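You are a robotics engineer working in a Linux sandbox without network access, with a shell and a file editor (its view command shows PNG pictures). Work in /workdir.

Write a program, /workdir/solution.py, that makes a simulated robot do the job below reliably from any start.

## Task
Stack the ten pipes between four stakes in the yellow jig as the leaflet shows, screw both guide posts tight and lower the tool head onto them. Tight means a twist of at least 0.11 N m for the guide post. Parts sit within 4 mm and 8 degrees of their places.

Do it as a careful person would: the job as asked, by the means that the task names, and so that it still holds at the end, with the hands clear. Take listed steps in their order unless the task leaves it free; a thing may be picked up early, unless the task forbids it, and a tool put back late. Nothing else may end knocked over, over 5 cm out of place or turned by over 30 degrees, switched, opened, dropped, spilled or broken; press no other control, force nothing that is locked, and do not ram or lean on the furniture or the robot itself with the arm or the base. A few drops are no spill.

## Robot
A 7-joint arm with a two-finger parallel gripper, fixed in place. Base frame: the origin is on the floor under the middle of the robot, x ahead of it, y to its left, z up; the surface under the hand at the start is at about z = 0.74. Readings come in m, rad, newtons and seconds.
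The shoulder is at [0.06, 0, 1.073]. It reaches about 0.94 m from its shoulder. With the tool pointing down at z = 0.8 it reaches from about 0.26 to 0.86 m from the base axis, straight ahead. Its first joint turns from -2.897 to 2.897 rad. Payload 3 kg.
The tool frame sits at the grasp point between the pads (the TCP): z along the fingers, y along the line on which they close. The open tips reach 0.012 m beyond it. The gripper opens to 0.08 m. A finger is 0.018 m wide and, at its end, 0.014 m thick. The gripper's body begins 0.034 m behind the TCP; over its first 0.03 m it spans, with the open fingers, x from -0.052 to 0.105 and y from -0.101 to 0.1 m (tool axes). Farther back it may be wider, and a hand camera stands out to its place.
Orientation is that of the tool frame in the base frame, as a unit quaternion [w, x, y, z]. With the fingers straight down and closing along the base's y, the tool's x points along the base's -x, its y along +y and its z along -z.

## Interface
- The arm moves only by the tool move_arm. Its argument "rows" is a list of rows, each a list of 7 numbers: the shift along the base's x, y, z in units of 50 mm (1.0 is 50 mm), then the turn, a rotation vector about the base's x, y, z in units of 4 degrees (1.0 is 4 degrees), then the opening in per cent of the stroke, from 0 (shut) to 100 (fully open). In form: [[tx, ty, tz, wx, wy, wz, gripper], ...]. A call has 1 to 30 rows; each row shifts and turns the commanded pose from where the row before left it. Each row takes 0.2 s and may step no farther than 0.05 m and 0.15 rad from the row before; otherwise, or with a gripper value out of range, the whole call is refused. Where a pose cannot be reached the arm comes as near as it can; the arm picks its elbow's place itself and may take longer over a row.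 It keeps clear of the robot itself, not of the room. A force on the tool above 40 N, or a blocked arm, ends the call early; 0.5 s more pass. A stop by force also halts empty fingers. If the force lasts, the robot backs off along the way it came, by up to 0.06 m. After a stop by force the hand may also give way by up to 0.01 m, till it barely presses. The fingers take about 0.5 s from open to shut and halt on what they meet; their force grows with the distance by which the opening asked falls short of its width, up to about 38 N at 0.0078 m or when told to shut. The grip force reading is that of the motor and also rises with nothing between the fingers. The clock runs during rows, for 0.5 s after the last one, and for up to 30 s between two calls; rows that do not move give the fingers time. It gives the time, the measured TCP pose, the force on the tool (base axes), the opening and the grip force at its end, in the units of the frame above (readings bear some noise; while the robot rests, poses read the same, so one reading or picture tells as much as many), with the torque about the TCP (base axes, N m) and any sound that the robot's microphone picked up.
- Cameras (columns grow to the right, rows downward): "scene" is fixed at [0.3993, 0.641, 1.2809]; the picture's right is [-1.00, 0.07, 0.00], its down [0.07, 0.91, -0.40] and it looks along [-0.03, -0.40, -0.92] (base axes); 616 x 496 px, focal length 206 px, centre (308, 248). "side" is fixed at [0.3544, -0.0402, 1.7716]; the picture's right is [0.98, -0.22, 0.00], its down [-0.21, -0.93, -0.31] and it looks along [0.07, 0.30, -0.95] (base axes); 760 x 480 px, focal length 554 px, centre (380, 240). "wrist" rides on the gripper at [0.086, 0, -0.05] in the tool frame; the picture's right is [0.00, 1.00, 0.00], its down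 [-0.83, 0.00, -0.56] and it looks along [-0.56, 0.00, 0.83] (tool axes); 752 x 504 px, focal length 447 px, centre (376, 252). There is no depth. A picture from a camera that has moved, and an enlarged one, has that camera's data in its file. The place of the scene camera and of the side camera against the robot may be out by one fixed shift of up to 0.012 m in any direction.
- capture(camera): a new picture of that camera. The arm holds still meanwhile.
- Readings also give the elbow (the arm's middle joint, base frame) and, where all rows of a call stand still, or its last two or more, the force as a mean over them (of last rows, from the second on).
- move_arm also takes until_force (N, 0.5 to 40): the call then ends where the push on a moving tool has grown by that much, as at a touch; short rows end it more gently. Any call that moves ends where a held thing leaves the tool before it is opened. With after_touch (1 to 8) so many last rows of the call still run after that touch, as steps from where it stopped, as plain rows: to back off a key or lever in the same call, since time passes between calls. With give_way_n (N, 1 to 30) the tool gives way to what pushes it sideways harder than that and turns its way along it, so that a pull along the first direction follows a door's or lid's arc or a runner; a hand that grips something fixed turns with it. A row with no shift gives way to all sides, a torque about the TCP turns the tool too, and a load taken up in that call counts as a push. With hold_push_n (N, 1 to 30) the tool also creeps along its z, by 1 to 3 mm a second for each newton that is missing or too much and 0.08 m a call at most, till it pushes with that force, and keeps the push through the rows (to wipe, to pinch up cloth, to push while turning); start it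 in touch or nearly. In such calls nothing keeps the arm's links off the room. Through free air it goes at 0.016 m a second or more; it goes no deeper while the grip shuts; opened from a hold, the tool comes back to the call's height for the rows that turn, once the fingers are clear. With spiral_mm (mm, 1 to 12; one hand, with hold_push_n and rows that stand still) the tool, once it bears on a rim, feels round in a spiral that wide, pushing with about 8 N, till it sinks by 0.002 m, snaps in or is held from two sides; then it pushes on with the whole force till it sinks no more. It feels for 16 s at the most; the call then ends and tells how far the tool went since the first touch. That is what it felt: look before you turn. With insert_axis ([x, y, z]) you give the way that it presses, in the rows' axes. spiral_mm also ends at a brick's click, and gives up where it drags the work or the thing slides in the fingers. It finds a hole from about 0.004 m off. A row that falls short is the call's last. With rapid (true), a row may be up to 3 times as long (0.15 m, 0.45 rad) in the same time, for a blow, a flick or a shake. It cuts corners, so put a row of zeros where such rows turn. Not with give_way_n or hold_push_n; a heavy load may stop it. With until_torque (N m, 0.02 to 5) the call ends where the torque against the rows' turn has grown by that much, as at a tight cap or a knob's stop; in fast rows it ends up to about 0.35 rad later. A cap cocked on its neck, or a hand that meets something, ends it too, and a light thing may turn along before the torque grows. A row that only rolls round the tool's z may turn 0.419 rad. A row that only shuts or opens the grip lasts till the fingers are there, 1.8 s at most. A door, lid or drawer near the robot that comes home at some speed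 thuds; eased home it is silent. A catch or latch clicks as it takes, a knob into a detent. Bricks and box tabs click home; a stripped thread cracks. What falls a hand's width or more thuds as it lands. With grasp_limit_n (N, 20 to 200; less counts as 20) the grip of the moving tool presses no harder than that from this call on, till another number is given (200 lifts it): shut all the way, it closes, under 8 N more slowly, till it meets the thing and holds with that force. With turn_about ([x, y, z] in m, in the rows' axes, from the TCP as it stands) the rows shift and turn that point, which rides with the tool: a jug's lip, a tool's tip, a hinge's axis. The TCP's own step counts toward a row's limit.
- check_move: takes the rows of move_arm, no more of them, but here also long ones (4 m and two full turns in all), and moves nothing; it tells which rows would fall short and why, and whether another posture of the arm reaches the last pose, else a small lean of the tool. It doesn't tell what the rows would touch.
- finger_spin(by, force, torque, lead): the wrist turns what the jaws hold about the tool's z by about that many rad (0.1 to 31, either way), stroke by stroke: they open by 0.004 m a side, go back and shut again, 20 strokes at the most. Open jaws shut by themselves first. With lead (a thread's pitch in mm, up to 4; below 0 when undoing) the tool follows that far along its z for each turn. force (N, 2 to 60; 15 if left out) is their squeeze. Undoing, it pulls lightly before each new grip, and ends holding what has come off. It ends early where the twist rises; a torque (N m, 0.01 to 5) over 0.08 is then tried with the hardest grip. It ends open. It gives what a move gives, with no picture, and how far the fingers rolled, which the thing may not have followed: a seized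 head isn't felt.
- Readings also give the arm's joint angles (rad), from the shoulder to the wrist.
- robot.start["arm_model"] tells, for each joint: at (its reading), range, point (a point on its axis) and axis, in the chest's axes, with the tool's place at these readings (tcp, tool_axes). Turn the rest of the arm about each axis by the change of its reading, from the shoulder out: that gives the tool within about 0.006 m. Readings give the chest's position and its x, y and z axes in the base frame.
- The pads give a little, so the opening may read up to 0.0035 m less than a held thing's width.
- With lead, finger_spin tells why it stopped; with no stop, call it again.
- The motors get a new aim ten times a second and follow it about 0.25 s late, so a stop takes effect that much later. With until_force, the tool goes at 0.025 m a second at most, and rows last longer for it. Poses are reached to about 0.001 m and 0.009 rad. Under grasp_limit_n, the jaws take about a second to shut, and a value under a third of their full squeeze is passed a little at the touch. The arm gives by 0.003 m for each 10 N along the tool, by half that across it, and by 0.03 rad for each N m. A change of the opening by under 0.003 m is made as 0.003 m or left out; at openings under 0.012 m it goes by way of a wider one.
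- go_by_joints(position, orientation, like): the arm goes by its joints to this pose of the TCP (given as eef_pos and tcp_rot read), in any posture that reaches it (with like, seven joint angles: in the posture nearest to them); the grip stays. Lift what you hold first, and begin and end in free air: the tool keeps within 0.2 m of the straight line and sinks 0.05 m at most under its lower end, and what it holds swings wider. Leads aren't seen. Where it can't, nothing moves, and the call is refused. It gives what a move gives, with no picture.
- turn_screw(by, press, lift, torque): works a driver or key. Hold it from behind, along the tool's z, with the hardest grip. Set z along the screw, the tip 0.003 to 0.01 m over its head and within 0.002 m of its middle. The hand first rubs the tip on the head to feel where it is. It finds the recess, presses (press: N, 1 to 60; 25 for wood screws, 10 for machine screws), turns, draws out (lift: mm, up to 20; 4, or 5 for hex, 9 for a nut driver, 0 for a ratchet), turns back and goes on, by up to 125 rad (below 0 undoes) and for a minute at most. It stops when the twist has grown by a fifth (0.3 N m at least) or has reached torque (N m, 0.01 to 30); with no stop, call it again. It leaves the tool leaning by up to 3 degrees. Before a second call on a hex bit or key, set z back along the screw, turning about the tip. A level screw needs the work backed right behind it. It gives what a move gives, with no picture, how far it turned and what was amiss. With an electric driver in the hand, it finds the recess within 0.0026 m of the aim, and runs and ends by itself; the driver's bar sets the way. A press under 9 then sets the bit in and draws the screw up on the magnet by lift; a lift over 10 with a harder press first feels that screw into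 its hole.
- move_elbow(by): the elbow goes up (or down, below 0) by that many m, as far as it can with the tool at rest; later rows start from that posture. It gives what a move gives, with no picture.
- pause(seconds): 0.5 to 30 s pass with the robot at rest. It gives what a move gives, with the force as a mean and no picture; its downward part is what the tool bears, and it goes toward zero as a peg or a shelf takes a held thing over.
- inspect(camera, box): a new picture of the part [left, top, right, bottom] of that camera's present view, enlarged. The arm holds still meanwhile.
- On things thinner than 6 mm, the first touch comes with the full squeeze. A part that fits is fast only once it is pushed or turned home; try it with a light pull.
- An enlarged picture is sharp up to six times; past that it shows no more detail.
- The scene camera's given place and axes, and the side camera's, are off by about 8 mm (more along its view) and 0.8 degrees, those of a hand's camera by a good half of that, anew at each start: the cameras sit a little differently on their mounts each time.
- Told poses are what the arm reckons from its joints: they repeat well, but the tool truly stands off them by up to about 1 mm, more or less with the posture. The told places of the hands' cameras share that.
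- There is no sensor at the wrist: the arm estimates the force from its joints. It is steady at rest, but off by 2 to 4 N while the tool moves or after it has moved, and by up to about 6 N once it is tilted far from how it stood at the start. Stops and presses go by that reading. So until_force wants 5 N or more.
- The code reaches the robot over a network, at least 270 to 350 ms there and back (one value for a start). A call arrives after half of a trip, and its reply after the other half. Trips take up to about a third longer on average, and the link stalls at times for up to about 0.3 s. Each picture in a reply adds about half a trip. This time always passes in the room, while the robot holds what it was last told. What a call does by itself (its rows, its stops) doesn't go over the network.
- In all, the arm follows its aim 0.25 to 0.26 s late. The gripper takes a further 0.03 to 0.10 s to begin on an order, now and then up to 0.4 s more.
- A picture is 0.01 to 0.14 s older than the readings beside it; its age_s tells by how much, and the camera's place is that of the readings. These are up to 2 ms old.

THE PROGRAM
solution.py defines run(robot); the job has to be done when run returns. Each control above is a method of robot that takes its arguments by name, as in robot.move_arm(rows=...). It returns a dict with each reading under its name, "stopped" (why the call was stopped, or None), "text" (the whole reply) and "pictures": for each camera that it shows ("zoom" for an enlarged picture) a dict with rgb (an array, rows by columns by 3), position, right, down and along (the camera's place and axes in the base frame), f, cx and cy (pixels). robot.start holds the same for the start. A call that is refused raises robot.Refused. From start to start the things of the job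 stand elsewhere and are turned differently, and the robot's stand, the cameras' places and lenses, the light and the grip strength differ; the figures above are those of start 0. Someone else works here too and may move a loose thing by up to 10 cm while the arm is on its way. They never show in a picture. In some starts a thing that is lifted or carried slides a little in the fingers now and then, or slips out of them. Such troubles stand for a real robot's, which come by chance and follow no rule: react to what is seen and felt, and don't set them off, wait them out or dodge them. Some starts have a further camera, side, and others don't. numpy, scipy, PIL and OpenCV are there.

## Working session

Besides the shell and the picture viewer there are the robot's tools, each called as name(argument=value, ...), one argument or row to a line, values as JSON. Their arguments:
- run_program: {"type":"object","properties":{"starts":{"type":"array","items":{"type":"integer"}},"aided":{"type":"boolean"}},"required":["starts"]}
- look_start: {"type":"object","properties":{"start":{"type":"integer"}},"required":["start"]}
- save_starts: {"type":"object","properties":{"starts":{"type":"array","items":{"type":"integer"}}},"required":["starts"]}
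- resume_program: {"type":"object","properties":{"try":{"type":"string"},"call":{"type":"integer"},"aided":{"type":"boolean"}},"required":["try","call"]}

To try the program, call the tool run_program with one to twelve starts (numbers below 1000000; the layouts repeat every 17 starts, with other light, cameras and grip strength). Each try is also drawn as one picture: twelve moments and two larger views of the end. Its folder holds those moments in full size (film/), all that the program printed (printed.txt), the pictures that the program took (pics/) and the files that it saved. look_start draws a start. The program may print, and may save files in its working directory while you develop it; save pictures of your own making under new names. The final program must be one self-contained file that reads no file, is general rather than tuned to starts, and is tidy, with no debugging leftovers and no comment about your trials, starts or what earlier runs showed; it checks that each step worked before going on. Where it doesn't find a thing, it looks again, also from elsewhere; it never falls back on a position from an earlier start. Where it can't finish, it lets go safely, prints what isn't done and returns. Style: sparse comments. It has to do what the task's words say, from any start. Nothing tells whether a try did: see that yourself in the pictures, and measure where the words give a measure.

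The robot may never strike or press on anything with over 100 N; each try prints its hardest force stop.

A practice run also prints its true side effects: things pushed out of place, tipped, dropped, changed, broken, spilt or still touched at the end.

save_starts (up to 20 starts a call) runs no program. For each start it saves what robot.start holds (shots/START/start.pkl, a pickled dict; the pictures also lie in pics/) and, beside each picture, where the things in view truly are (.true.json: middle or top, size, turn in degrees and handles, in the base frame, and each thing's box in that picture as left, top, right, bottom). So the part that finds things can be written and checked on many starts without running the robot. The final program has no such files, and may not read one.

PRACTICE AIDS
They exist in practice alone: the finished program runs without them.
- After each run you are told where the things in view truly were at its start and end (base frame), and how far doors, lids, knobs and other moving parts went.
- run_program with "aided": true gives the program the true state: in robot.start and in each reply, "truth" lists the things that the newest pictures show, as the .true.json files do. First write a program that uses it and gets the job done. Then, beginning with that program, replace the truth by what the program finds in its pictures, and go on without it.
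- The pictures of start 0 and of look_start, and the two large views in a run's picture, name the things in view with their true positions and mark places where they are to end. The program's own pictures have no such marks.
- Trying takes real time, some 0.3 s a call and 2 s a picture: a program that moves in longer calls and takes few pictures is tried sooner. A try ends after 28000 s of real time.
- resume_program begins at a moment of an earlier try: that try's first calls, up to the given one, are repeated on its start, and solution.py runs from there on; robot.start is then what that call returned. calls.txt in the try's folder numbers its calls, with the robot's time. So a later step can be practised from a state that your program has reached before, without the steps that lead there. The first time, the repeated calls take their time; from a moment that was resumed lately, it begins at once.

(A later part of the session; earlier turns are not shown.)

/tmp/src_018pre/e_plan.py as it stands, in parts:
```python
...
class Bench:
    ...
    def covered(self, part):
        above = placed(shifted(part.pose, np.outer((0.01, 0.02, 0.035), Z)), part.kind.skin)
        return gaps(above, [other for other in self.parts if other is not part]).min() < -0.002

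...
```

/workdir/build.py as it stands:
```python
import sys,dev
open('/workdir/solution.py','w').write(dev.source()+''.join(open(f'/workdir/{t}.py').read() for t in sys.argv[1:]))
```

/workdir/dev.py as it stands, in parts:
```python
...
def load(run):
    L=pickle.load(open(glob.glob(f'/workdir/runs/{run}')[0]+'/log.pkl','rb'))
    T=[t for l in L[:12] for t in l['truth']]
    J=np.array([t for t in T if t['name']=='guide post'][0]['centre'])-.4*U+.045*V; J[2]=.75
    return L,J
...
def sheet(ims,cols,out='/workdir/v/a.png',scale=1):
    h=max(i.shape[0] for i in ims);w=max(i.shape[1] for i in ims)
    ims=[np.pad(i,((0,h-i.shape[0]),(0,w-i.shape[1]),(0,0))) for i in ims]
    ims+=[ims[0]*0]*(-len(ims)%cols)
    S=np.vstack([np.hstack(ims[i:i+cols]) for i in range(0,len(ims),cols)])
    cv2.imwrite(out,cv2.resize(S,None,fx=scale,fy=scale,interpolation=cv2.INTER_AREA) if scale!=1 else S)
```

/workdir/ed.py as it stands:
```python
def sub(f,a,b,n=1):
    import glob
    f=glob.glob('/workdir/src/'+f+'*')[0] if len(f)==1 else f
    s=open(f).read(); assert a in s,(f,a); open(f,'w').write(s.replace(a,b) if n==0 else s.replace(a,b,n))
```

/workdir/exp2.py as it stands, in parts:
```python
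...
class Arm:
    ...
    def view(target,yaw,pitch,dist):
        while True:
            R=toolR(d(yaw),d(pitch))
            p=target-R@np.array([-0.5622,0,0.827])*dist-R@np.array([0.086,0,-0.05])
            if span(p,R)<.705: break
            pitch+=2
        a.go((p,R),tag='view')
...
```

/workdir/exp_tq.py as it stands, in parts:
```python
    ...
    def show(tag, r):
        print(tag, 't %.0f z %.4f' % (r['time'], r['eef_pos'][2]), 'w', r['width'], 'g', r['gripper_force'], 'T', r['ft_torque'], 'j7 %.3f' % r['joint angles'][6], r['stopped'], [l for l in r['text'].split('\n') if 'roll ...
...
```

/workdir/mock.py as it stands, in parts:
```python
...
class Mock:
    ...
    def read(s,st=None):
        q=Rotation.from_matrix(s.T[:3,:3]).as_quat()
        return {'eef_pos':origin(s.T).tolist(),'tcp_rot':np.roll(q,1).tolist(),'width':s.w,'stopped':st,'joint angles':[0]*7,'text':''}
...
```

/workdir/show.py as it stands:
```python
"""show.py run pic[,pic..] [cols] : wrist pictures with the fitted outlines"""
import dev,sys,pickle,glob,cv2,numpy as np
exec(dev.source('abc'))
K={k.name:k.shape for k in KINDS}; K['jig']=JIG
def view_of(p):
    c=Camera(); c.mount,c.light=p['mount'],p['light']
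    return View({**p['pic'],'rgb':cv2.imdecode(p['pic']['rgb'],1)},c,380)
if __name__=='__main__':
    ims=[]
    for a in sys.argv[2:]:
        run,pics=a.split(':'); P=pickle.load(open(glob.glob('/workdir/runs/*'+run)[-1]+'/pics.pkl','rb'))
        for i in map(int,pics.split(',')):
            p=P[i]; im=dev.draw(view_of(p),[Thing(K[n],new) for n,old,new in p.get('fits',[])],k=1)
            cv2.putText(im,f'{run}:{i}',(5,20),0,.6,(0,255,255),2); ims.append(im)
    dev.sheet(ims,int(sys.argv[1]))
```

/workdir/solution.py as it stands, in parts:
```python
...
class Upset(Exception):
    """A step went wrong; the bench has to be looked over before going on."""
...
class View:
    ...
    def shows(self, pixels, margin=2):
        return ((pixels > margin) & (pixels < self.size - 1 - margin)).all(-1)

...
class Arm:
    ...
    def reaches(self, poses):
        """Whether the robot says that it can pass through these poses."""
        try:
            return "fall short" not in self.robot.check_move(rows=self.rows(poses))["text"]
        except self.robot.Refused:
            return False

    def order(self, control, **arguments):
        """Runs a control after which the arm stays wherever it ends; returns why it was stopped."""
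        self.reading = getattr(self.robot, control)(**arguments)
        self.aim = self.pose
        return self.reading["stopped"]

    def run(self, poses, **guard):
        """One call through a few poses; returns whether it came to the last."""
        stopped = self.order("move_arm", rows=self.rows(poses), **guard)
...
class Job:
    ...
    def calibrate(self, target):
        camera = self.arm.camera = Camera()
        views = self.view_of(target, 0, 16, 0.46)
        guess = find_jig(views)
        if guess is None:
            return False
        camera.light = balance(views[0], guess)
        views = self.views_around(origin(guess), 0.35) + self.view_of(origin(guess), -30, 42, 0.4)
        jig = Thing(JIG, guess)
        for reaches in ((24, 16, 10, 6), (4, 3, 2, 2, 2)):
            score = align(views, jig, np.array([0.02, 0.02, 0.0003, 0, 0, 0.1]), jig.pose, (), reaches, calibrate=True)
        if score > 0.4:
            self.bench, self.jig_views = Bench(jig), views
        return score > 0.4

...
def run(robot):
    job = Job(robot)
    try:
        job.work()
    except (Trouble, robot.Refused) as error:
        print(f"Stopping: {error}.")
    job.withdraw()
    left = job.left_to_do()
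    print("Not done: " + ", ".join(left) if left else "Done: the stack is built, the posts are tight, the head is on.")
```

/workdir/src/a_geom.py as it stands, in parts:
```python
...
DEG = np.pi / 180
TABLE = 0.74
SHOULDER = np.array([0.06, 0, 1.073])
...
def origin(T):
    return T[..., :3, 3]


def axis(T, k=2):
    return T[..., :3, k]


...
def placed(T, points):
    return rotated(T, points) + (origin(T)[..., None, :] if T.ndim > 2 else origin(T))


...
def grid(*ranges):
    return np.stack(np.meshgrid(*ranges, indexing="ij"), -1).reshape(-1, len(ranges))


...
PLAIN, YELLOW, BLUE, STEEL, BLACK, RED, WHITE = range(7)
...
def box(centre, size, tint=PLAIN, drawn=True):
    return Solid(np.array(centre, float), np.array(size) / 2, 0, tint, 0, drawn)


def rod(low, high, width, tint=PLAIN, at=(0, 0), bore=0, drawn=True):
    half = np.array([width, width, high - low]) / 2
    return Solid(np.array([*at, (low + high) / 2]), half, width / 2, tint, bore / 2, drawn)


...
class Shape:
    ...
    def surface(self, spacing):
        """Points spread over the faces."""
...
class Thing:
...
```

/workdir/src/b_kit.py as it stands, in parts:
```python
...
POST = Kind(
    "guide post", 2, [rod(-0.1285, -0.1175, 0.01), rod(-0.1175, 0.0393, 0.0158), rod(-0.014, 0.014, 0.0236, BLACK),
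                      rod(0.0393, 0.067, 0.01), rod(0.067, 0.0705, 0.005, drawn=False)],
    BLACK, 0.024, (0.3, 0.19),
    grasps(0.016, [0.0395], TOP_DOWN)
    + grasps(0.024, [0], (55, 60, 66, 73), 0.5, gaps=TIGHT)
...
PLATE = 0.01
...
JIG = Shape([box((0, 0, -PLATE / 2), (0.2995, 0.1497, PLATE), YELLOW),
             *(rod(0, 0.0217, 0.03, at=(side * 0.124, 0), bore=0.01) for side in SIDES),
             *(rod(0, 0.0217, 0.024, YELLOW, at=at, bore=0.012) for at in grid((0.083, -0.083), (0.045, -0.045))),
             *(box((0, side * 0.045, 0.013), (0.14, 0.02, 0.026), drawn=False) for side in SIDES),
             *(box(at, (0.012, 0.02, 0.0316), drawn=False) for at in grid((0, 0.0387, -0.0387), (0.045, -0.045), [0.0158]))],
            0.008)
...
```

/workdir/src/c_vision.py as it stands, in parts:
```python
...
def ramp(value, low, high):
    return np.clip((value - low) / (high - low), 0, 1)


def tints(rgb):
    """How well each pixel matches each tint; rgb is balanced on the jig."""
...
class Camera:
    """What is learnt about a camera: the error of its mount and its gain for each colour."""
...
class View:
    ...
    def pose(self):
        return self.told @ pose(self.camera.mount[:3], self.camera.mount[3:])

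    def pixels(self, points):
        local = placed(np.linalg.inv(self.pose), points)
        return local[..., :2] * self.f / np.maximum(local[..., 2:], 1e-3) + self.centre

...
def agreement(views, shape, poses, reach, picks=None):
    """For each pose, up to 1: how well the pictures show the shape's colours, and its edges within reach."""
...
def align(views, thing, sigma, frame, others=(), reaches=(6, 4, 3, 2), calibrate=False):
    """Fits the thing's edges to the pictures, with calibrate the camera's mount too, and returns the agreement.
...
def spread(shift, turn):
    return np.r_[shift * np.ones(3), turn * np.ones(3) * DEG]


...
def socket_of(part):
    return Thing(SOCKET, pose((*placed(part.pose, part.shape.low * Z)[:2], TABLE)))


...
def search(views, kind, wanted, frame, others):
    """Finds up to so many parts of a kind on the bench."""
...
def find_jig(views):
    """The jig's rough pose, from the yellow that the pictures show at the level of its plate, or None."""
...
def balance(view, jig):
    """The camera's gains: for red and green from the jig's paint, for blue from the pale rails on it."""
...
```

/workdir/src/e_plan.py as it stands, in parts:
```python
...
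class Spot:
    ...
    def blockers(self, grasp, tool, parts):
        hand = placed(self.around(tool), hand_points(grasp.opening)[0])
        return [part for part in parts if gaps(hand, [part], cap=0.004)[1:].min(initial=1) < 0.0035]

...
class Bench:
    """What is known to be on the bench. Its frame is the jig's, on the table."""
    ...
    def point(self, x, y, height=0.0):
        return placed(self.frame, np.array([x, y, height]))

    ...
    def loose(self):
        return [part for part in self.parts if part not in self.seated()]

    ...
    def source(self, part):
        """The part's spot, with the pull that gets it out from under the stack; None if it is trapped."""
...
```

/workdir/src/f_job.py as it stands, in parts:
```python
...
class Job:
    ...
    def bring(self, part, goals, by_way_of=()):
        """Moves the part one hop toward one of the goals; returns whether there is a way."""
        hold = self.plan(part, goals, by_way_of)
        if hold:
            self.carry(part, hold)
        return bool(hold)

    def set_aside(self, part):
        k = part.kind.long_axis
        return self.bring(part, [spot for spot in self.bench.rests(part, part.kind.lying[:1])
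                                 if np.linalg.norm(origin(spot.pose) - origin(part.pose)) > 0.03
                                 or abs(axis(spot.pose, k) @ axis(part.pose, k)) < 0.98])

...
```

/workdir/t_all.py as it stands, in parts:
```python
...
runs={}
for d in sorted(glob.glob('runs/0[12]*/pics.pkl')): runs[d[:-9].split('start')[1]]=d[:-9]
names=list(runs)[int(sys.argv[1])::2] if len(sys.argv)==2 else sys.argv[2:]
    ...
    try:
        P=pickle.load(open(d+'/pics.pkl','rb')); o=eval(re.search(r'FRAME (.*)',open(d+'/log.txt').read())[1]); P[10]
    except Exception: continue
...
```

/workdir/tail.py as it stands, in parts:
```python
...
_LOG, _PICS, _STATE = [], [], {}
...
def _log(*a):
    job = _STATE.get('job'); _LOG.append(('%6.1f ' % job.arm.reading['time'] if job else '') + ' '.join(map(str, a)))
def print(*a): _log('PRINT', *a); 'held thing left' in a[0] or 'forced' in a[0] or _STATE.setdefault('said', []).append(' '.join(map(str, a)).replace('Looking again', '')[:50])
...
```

View /workdir/v/a.png

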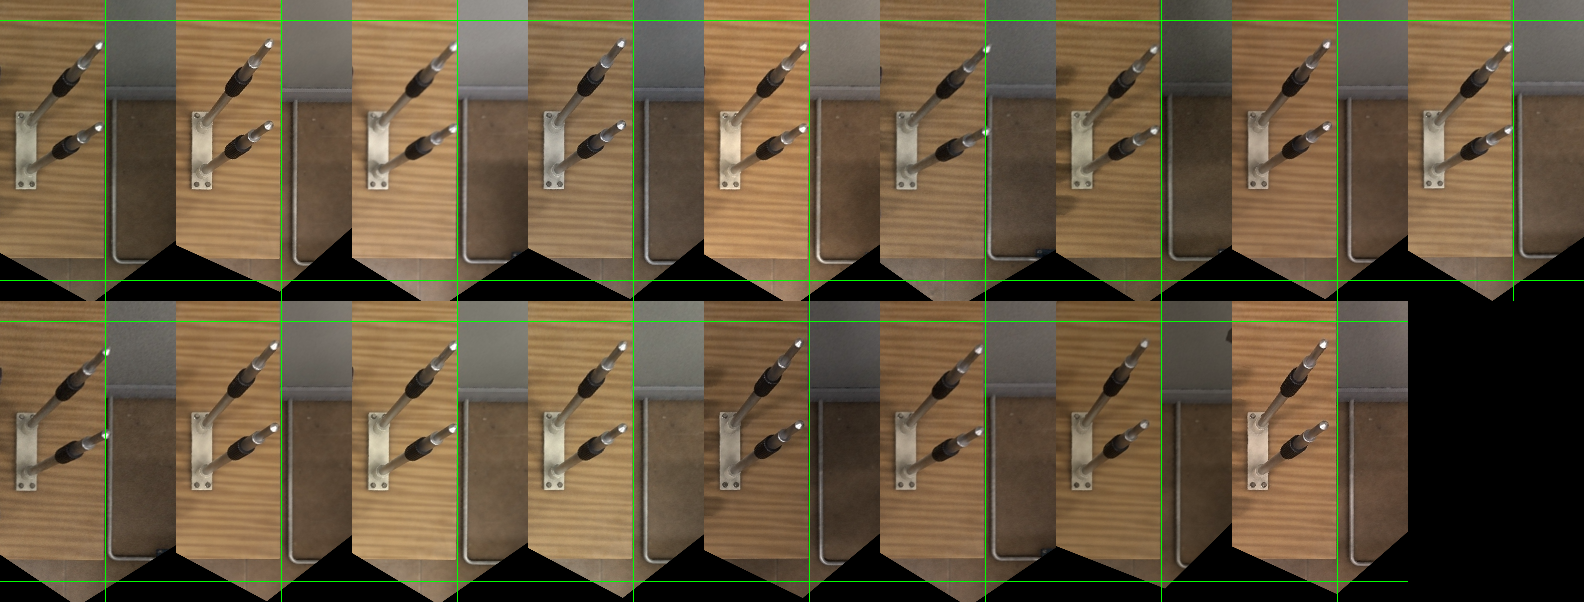

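```bash
cd /workdir && PYTHONPATH=/workdir python -c "
from ed import sub
sub('b','BENCH_TOP = (-0.62, 0.56), (-0.26, 0.26)','BENCH_TOP = (-0.62, 0.585), (-0.245, 0.26)')" && python build.py && (python t_all.py 0 > /tmp/a.txt & python t_all.py 1 > /tmp/b.txt; wait); cat /tmp/a.txt /tmp/b.txt | sort -n > /tmp/all.txt; python - <<'EOF'
import numpy as np
rows=[l.replace('|',' ').split() for l in open('/tmp/all.txt')]
for k,(name,n) in enumerate((('pipe',10),('stake',4),('head',1),('post',2))):
    a=np.array([[float(x) for x in r[2+5*k:6+5*k]] for r in rows]); ids=np.array([r[0] for r in rows])
    print(name,'miss',ids[a[:,0]<n],'lowest true',[(ids[i],a[i,1]) for i in np.argsort(a[:,1])[:4]],'best false',[(ids[i],a[i,2]) for i in np.argsort(-a[:,2])[:4]])
print([r[0] for r in rows if 'NOLEAF' in r])
EOF
```

```text
Still running in the background as job /tmp/bash_jobs.1000/dea14cf92add (pid 11322).
```

```bash
cat /tmp/bash_jobs.1000/dea14cf92add/stdout /tmp/bash_jobs.1000/dea14cf92add/stderr; cd /workdir; awk 'length>120 {print FILENAME": "FNR": "length}' src/*.py
```

```text
pipe miss [] lowest true [(np.str_('6004'), np.float64(0.34)), (np.str_('6002'), np.float64(0.35)), (np.str_('6005'), np.float64(0.36)), (np.str_('323'), np.float64(0.37))] best false [(np.str_('316'), np.float64(0.29)), (np.str_('323'), np.float64(0.28)), (np.str_('321'), np.float64(0.26)), (np.str_('338'), np.float64(0.26))]
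stake miss [] lowest true [(np.str_('307'), np.float64(0.32)), (np.str_('341'), np.float64(0.35)), (np.str_('314'), np.float64(0.37)), (np.str_('9010'), np.float64(0.39))] best false [(np.str_('301'), np.float64(0.0)), (np.str_('302'), np.float64(0.0)), (np.str_('303'), np.float64(0.0)), (np.str_('304'), np.float64(0.0))]
head miss [] lowest true [(np.str_('9008'), np.float64(0.38)), (np.str_('6009'), np.float64(0.41)), (np.str_('337'), np.float64(0.42)), (np.str_('308'), np.float64(0.42))] best false [(np.str_('3010'), np.float64(0.29)), (np.str_('6001'), np.float64(0.28)), (np.str_('9010'), np.float64(0.28)), (np.str_('307'), np.float64(0.27))]
post miss ['1003'] lowest true [(np.str_('1003'), np.float64(0.26)), (np.str_('1004'), np.float64(0.32)), (np.str_('6002'), np.float64(0.33)), (np.str_('6013'), np.float64(0.33))] best false [(np.str_('329'), np.float64(0.27)), (np.str_('308'), np.float64(0.23)), (np.str_('1003'), np.float64(0.23)), (np.str_('335'), np.float64(0.23))]
[]
src/b_kit.py: 121: 125
src/c_vision.py: 212: 121
src/e_plan.py: 69: 122
src/e_plan.py: 85: 121
src/f_job.py: 60: 124
src/f_job.py: 262: 122
src/f_job.py: 293: 123
```

```bash
cd /workdir && cat > t_p.py <<'EOF'
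import show
from show import *
import re
exec(dev.source('e'),show.__dict__)
runs={}
for d in sorted(glob.glob('runs/0[12]*/pics.pkl')): runs[d[:-9].split('start')[1]]=d[:-9]
ims=[]
for run in sys.argv[1:]:
    d=runs[run]
    P=pickle.load(open(d+'/pics.pkl','rb')); o=eval(re.search(r'FRAME (.*)',open(d+'/log.txt').read())[1])
    c=Camera(); P[0]["mount"],P[0]["light"]=c.mount,c.light; v0=view_of(P[0]); light=balance(v0,find_jig([v0]))
    for p in P[:11]: p['mount'],p['light']=P[10]['mount'],light
    views=[view_of(p) for p in P[1:11]]
    b=show.Bench(Thing(JIG,pose(np.array(o)+PLATE*Z,-45*DEG*Z)))
    ps=[]
    for y in (.045,-.045):
        p=Thing(POST.shape,b.frame@pose((.4,y,.142)),POST); ps.append(p)
        print(run,y,agreement(views,POST.shape,p.pose[None],POST.reach), align(views,p,spread(.004,3),p.pose,[],(8,5,3,2)),(placed(np.linalg.inv(b.frame),origin(p.pose))*1000).round(),axis(p.pose),[round(float(agreement([v],POST.shape,p.pose[None],.002)[0]),2) for v in views])
    for v in views[4:7]:
        c=v.pixels(b.point(.4,0,.1)); x=int(np.clip(c[0]-150,0,450)); y=int(np.clip(c[1]-130,0,200))
        ims+=[cv2.resize(np.ascontiguousarray(v.rgb[y:y+260,x:x+300,::-1]),None,fx=1.7,fy=1.7)]
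    for v in views[4:7]:
        c=v.pixels(b.point(.4,0,.1)); x=int(np.clip(c[0]-150,0,450)); y=int(np.clip(c[1]-130,0,200))
        ims+=[cv2.resize(np.repeat(v.tints[y:y+260,x:x+300,BLACK:BLACK+1],3,2),None,fx=1.7,fy=1.7)]
dev.sheet(ims,3)
EOF
python t_p.py 1003
```

```text
1003 0.045 [0.3048] 0.3958743494499796 [399.  46. 141.] [-0.0022 -0.002   1.    ] [0.0, 0.0, 0.0, 0.09, 0.28, 0.28, 0.29, 0.0, 0.0, 0.0]
1003 -0.045 [0.212] 0.3592190399492054 [400. -44. 141.] [-0.004 -0.003  1.   ] [0.0, 0.0, 0.0, 0.12, 0.23, 0.25, 0.3, 0.0, 0.0, 0.0]
```

View /workdir/v/a.png

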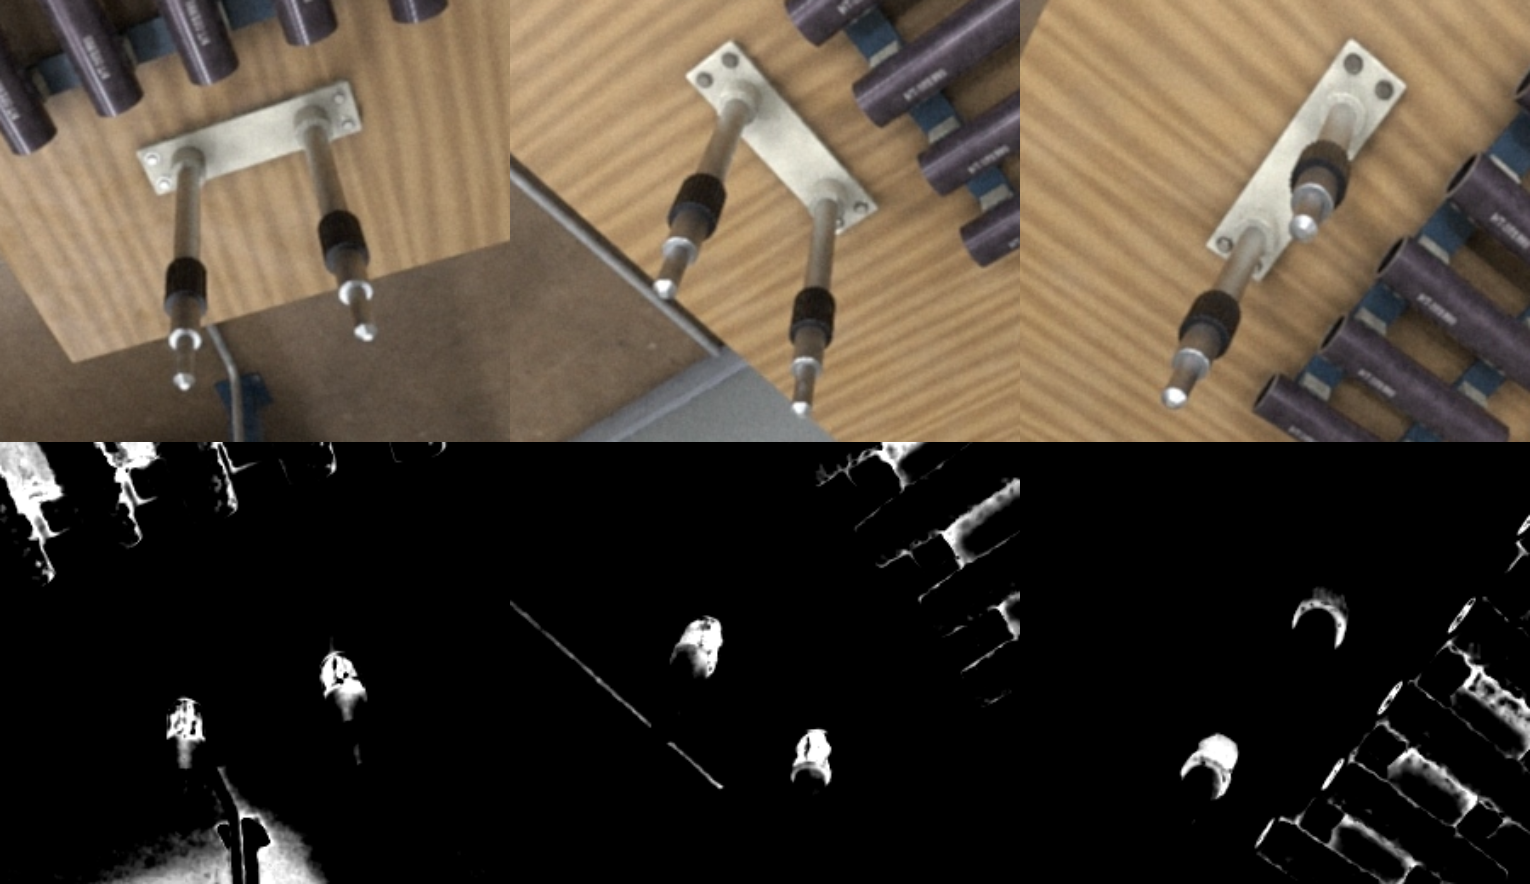

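```bash
cd /workdir && cat > /tmp/e4.py <<'EOF'
from ed import sub
sub('c','''            lean, hiding = 0.3, [*others, socket_of(part)]
''','''            lean, hiding = 0.3, [*others, socket_of(part)]
        elif kind is POST and part.pose[2, 2] > 0.98:
            part.pose = pose(origin(part.pose))
''')
sub('b','STEEL, 0.034, (0.33, 0.21)','STEEL, 0.034, (0.315, 0.21)')
sub('b','RED, 0.055, (0.38, 0.35)','RED, 0.055, (0.37, 0.35)')
sub('b','''             *(box(at, (0.012, 0.02, 0.0316), drawn=False) for at in grid((0, 0.0387, -0.0387), (0.045, -0.045), [0.0158]))],
            0.008)''','''             *(box((x, y, 0.0158), (0.012, 0.02, 0.0316), drawn=False)
               for x, y in grid((0, PITCH, -PITCH), (0.045, -0.045)))], 0.008)''')
sub('b','PLATE = 0.01\n','PLATE, PITCH = 0.01, 0.0387\n')
sub('e','* 0.0387, 0,','* PITCH, 0,')
sub('c','''                cv2.fillConvexPoly(mask, cv2.convexHull(view.pixels(placed(thing.pose, thing.kind.skin)).astype(int)), 0)
''','''                covered = view.pixels(placed(thing.pose, thing.kind.skin))
                cv2.fillConvexPoly(mask, cv2.convexHull(covered.astype(int)), 0)
''')
sub('e','''        corners = np.r_[grid((0.021, -0.021), (0.101, -0.101), [-0.034]), grid((0.009, -0.009), (0.022, -0.022), [0.012])]
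        self.costs[placed(self.tools, corners)''','''        self.costs[placed(self.tools, HAND_CORNERS)''')
sub('b','''    rod(-0.2, -0.1, 0.1)], 0.1).surface(0.01)
''','''    rod(-0.2, -0.1, 0.1)], 0.1).surface(0.01)
HAND_CORNERS = np.r_[grid((0.021, -0.021), (0.101, -0.101), [-0.034]), grid((0.009, -0.009), (0.022, -0.022), [0.012])]
''')
sub('e','''        return (ramp(hand[0], 0.003, 0) + 3 * np.sum(ramp(hand[1:], 0.008, 0) ** 2) + 5 * np.sum(ramp(arm, 0.04, 0) ** 2)
                + 5 * len(self.spot.blockers(grasp, tool, self.movable)))''','''        return (ramp(hand[0], 0.003, 0) + 3 * np.sum(ramp(hand[1:], 0.008, 0) ** 2)
                + 5 * np.sum(ramp(arm, 0.04, 0) ** 2) + 5 * len(self.spot.blockers(grasp, tool, self.movable)))''')
sub('f','''        sweep = [SHOULDER * X + (0.55 * np.cos(a), 0.55 * np.sin(a), TABLE) for a in np.array([45, 20, 70, -10, -45]) * DEG]
''','''        bearings = np.array([45, 20, 70, -10, -45]) * DEG
        sweep = [SHOULDER * X + (0.55 * np.cos(a), 0.55 * np.sin(a), TABLE) for a in bearings]
''')
sub('f','''        return any((other.kind is seat.kind and self.bring(other, [seat])) or self.set_aside(other) for other in blockers)
''','''        return any((other.kind is seat.kind and self.bring(other, [seat])) or self.set_aside(other)
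                   for other in blockers)
''')
sub('f','''        parts = [part for part in bench.loose() if part.kind is seat.kind]
        parts.sort(key=lambda part: (part not in strays, part in bench.laid_out, origin(part.pose) @ axis(bench.frame, 1)))
''','''        parts, away = [part for part in bench.loose() if part.kind is seat.kind], axis(bench.frame, 1)
        parts.sort(key=lambda part: (part not in strays, part in bench.laid_out, origin(part.pose) @ away))
''')
EOF
PYTHONPATH=/workdir python /tmp/e4.py && python build.py && awk 'length>120 {print FILENAME": "FNR": "length}' src/*.py; python t_all.py 0 1003 1004 6005 313 > /tmp/a.txt & python t_all.py 0 6002 6013 339 329; wait; cat /tmp/a.txt
```

```text
 6002 pipe 10 0.35 0.14 28 | take 4 0.56 0.00  4 | head 1 0.43 0.27  3 | post 2 0.33 0.22 12 
 6013 pipe 10 0.41 0.00 10 | take 4 0.50 0.00  4 | head 1 0.47 0.00  1 | post 2 0.33 0.18 12 
  339 pipe 10 0.45 0.00 10 | take 4 0.52 0.00  4 | head 1 0.46 0.00  1 | post 2 0.36 0.00  2 
  329 pipe 10 0.42 0.00 11 | take 4 0.46 0.00  4 | head 1 0.47 0.00  1 | post 2 0.36 0.00  2 
 1003 pipe 10 0.46 0.10 12 | take 4 0.52 0.00  4 | head 1 0.48 0.00  1 | post 2 0.36 0.00  2 
 1004 pipe 10 0.40 0.00 10 | take 4 0.56 0.00  4 | head 1 0.44 0.00  1 | post 2 0.31 0.18 12 
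 6005 pipe 10 0.36 0.23 28 | take 4 0.55 0.00  4 | head 1 0.44 0.26  2 | post 2 0.34 0.17 12 
  313 pipe 10 0.41 0.00 11 | take 4 0.50 0.00  4 | head 1 0.46 0.00  1 | post 2 0.38 0.00  2 
```

```bash
cd /workdir && cat > /tmp/e5.py <<'EOF'
from ed import sub
sub('d','''        self.reading = getattr(self.robot, control)(**arguments)
        self.aim = self.pose
''','''        try:
            self.reading = getattr(self.robot, control)(**arguments)
        except self.robot.Refused as refusal:
            raise Upset(f"{control} was refused ({refusal})") from refusal
        self.aim = self.pose
''')
sub('d','''            except self.robot.Refused:
                self.order("move_elbow"''','''            except Upset:
                self.order("move_elbow"''')
sub('f','''        if guess is None:
            return False
        camera.light''','''        if guess is None or not views[0].shows(views[0].pixels(origin(guess)), 30):
            return False
        camera.light''')
sub('f','except (Trouble, robot.Refused) as error:','except Exception as error:')
EOF
PYTHONPATH=/workdir python /tmp/e5.py && python - <<'EOF'
s=open('/workdir/tail.py').read()
if 'WORKCRASH' not in s:
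    s+='''_work = Job.work
def _work2(self):
    try: _work(self)
    except Trouble: raise
    except Exception:
        _log(traceback.format_exc()); _STATE.setdefault('said', []).append('WORKCRASH ' + traceback.format_exc()[-200:]); raise
Job.work = _work2
'''
open('/workdir/tail.py','w').write(s)
EOF
python build.py tail && python -c "import ast;ast.parse(open('solution.py').read())"
```

```text
(no output)
```

run_program(
  starts=[401],
  aided=true,
)

```text
start 401: the program ran to its end; ended at 862 s after 339 calls; force stops 0; side effects: none; picture: runs/028_start401/film.png
truly, at the start (base frame, m): short pipe middle [0.133, 0.556, 0.771], turned 45.0 degrees; short pipe middle [0.504, 0.185, 0.771], turned 45.0 degrees; short pipe middle [0.176, 0.603, 0.771], turned 45.0 degrees; short pipe middle [0.545, 0.234, 0.771], turned 45.0 degrees; short pipe middle [0.218, 0.652, 0.771], turned 45.0 degrees; short pipe middle [0.591, 0.279, 0.771], turned 45.0 degrees; short pipe middle [0.266, 0.694, 0.771], turned 45.0 degrees; short pipe middle [0.634, 0.326, 0.771], turned 45.0 degrees; short pipe middle [0.309, 0.742, 0.771], turned 45.0 degrees; short pipe middle [0.686, 0.365, 0.771], turned 45.0 degrees; blue stake middle [0.066, 0.688, 0.783], turned -45.0 degrees; blue stake middle [0.104, 0.727, 0.783], turned -45.0 degrees; blue stake middle [0.143, 0.765, 0.783], turned -45.0 degrees; blue stake middle [0.182, 0.804, 0.783], turned -45.0 degrees; red tool head middle [0.31, 0.332, 0.783], turned -43.0 degrees; guide post middle [0.658, 0.148, 0.854], turned -45.0 degrees
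truly, at the end (base frame, m): short pipe middle [0.448, 0.422, 0.79], turned -45.0 degrees; short pipe middle [0.421, 0.45, 0.79], turned -45.0 degrees; short pipe middle [0.394, 0.477, 0.79], turned -45.0 degrees; short pipe middle [0.365, 0.504, 0.79], turned -45.0 degrees; short pipe middle [0.434, 0.436, 0.818], turned -45.0 degrees; short pipe middle [0.407, 0.464, 0.818], turned -45.0 degrees; short pipe middle [0.379, 0.49, 0.818], turned -45.0 degrees; short pipe middle [0.421, 0.449, 0.845], turned -45.0 degrees; short pipe middle [0.393, 0.477, 0.845], turned -45.0 degrees; short pipe middle [0.407, 0.463, 0.872], turned -45.0 degrees; blue stake middle [0.497, 0.436, 0.789], turned -45.0 degrees; blue stake middle [0.38, 0.554, 0.789], turned -30.0 degrees; blue stake middle [0.434, 0.373, 0.789], turned -45.0 degrees; blue stake middle [0.316, 0.49, 0.789], turned -30.0 degrees; red tool head middle [0.407, 0.463, 0.94], turned -45.0 degrees; guide post middle [0.319, 0.551, 0.862], turned 0.0 degrees
['Done: the stack is built, the posts are tight, the', '10 pipe 1.4 4 stake 0.9 1 head 0.3 1 post 0.7'] [1.6 0.8 0.5]
```

View /workdir/runs/028_start401/film.png

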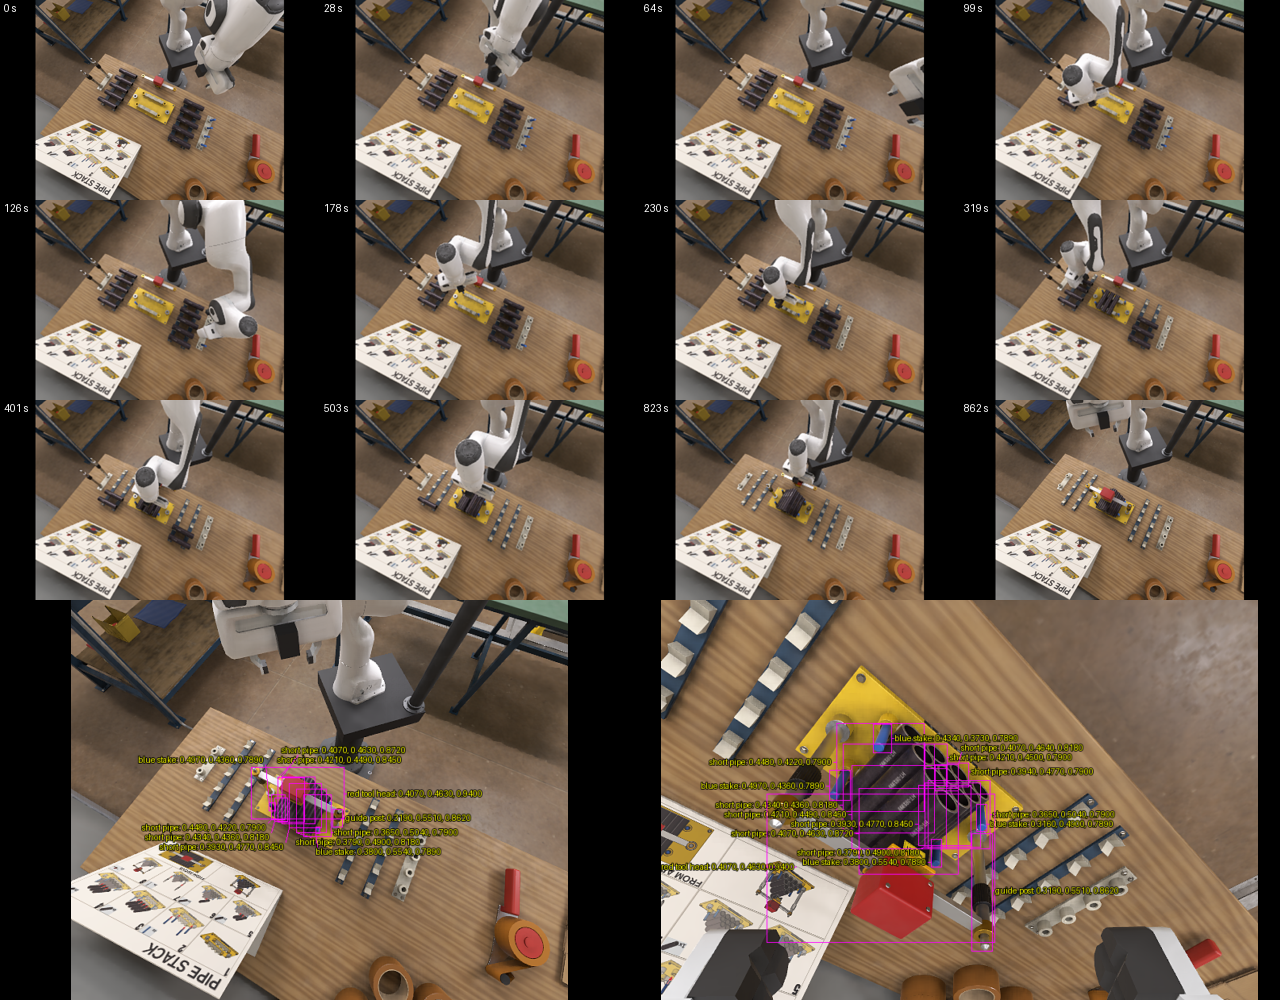

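```bash
cd /workdir && grep -n "finger_spin\|TIGHTEN\|CAL\|search" runs/028_start401/log.txt | cut -c1-330
```

```text
3:  28.5 CAL True [ 3.8 -0.9 11.6 -5.3  9.2  3.5] [212.  209.9 209. ] [0.4065, 0.4629, 0.7401]
6:  64.0 search pipe 10 of 10 views 10 pic 10 t 3.4 [0.57, 0.56, 0.52, 0.49, 0.61, 0.56, 0.52, 0.46, 0.47, 0.46]
7:  64.0 search stake 4 of 4 views 10 pic 10 t 2.1 [0.64, 0.63, 0.51, 0.62]
8:  64.0 search tool head 1 of 1 views 10 pic 10 t 1.4 [0.44] [  25. -161.   64.] [-0.0, 0.0, 1.0]
9:  64.0 search guide post 2 of 2 views 10 pic 10 t 1.7 [0.41, 0.4] [400.  45. 142.] [-0.0, 0.0, 1.0] [400. -44. 142.] [-0.0, 0.0, 1.0]
171: 568.9 TIGHTEN
175: 645.9    finger_spin {'by': 30, 'force': 30, 'torque': 0.135, 'lead': 1.5} z 0.9290 F [-1.0, -1.2, 0.9] Tz 0.1 w 0.0257 the twist at the wrist rose to the torque asked for ['fingers rolled: 17.837', 'strokes: 8']
176: 657.5    finger_spin {'by': 1, 'force': 30, 'torque': 0.17, 'lead': 1.5} z 0.9290 F [0.4, 0.0, 0.9] Tz 0.0 w 0.0257 the twist at the wrist rose to the torque asked for ['fingers rolled: 0.035', 'strokes: 2']
177: 668.7    finger_spin {'by': 1, 'force': 30, 'torque': 0.21, 'lead': 1.5} z 0.9291 F [-0.2, -0.6, 1.3] Tz 0.03 w 0.0257 the twist at the wrist rose to the torque asked for ['fingers rolled: 0.017', 'strokes: 2']
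189: 702.9 TIGHTEN
193: 780.6    finger_spin {'by': 30, 'force': 30, 'torque': 0.135, 'lead': 1.5} z 0.9300 F [-0.1, -1.2, 1.5] Tz -0.01 w 0.0257 the twist at the wrist rose to the torque asked for ['fingers rolled: 18.012', 'strokes: 8']
194: 791.9    finger_spin {'by': 1, 'force': 30, 'torque': 0.17, 'lead': 1.5} z 0.9299 F [-0.1, -1.6, -0.7] Tz 0.01 w 0.0257 the twist at the wrist rose to the torque asked for ['fingers rolled: 0.035', 'strokes: 2']
195: 803.1    finger_spin {'by': 1, 'force': 30, 'torque': 0.21, 'lead': 1.5} z 0.9300 F [-0.3, -2.3, 0.6] Tz 0.07 w 0.0257 the twist at the wrist rose to the torque asked for ['fingers rolled: 0.035', 'strokes: 2']
```

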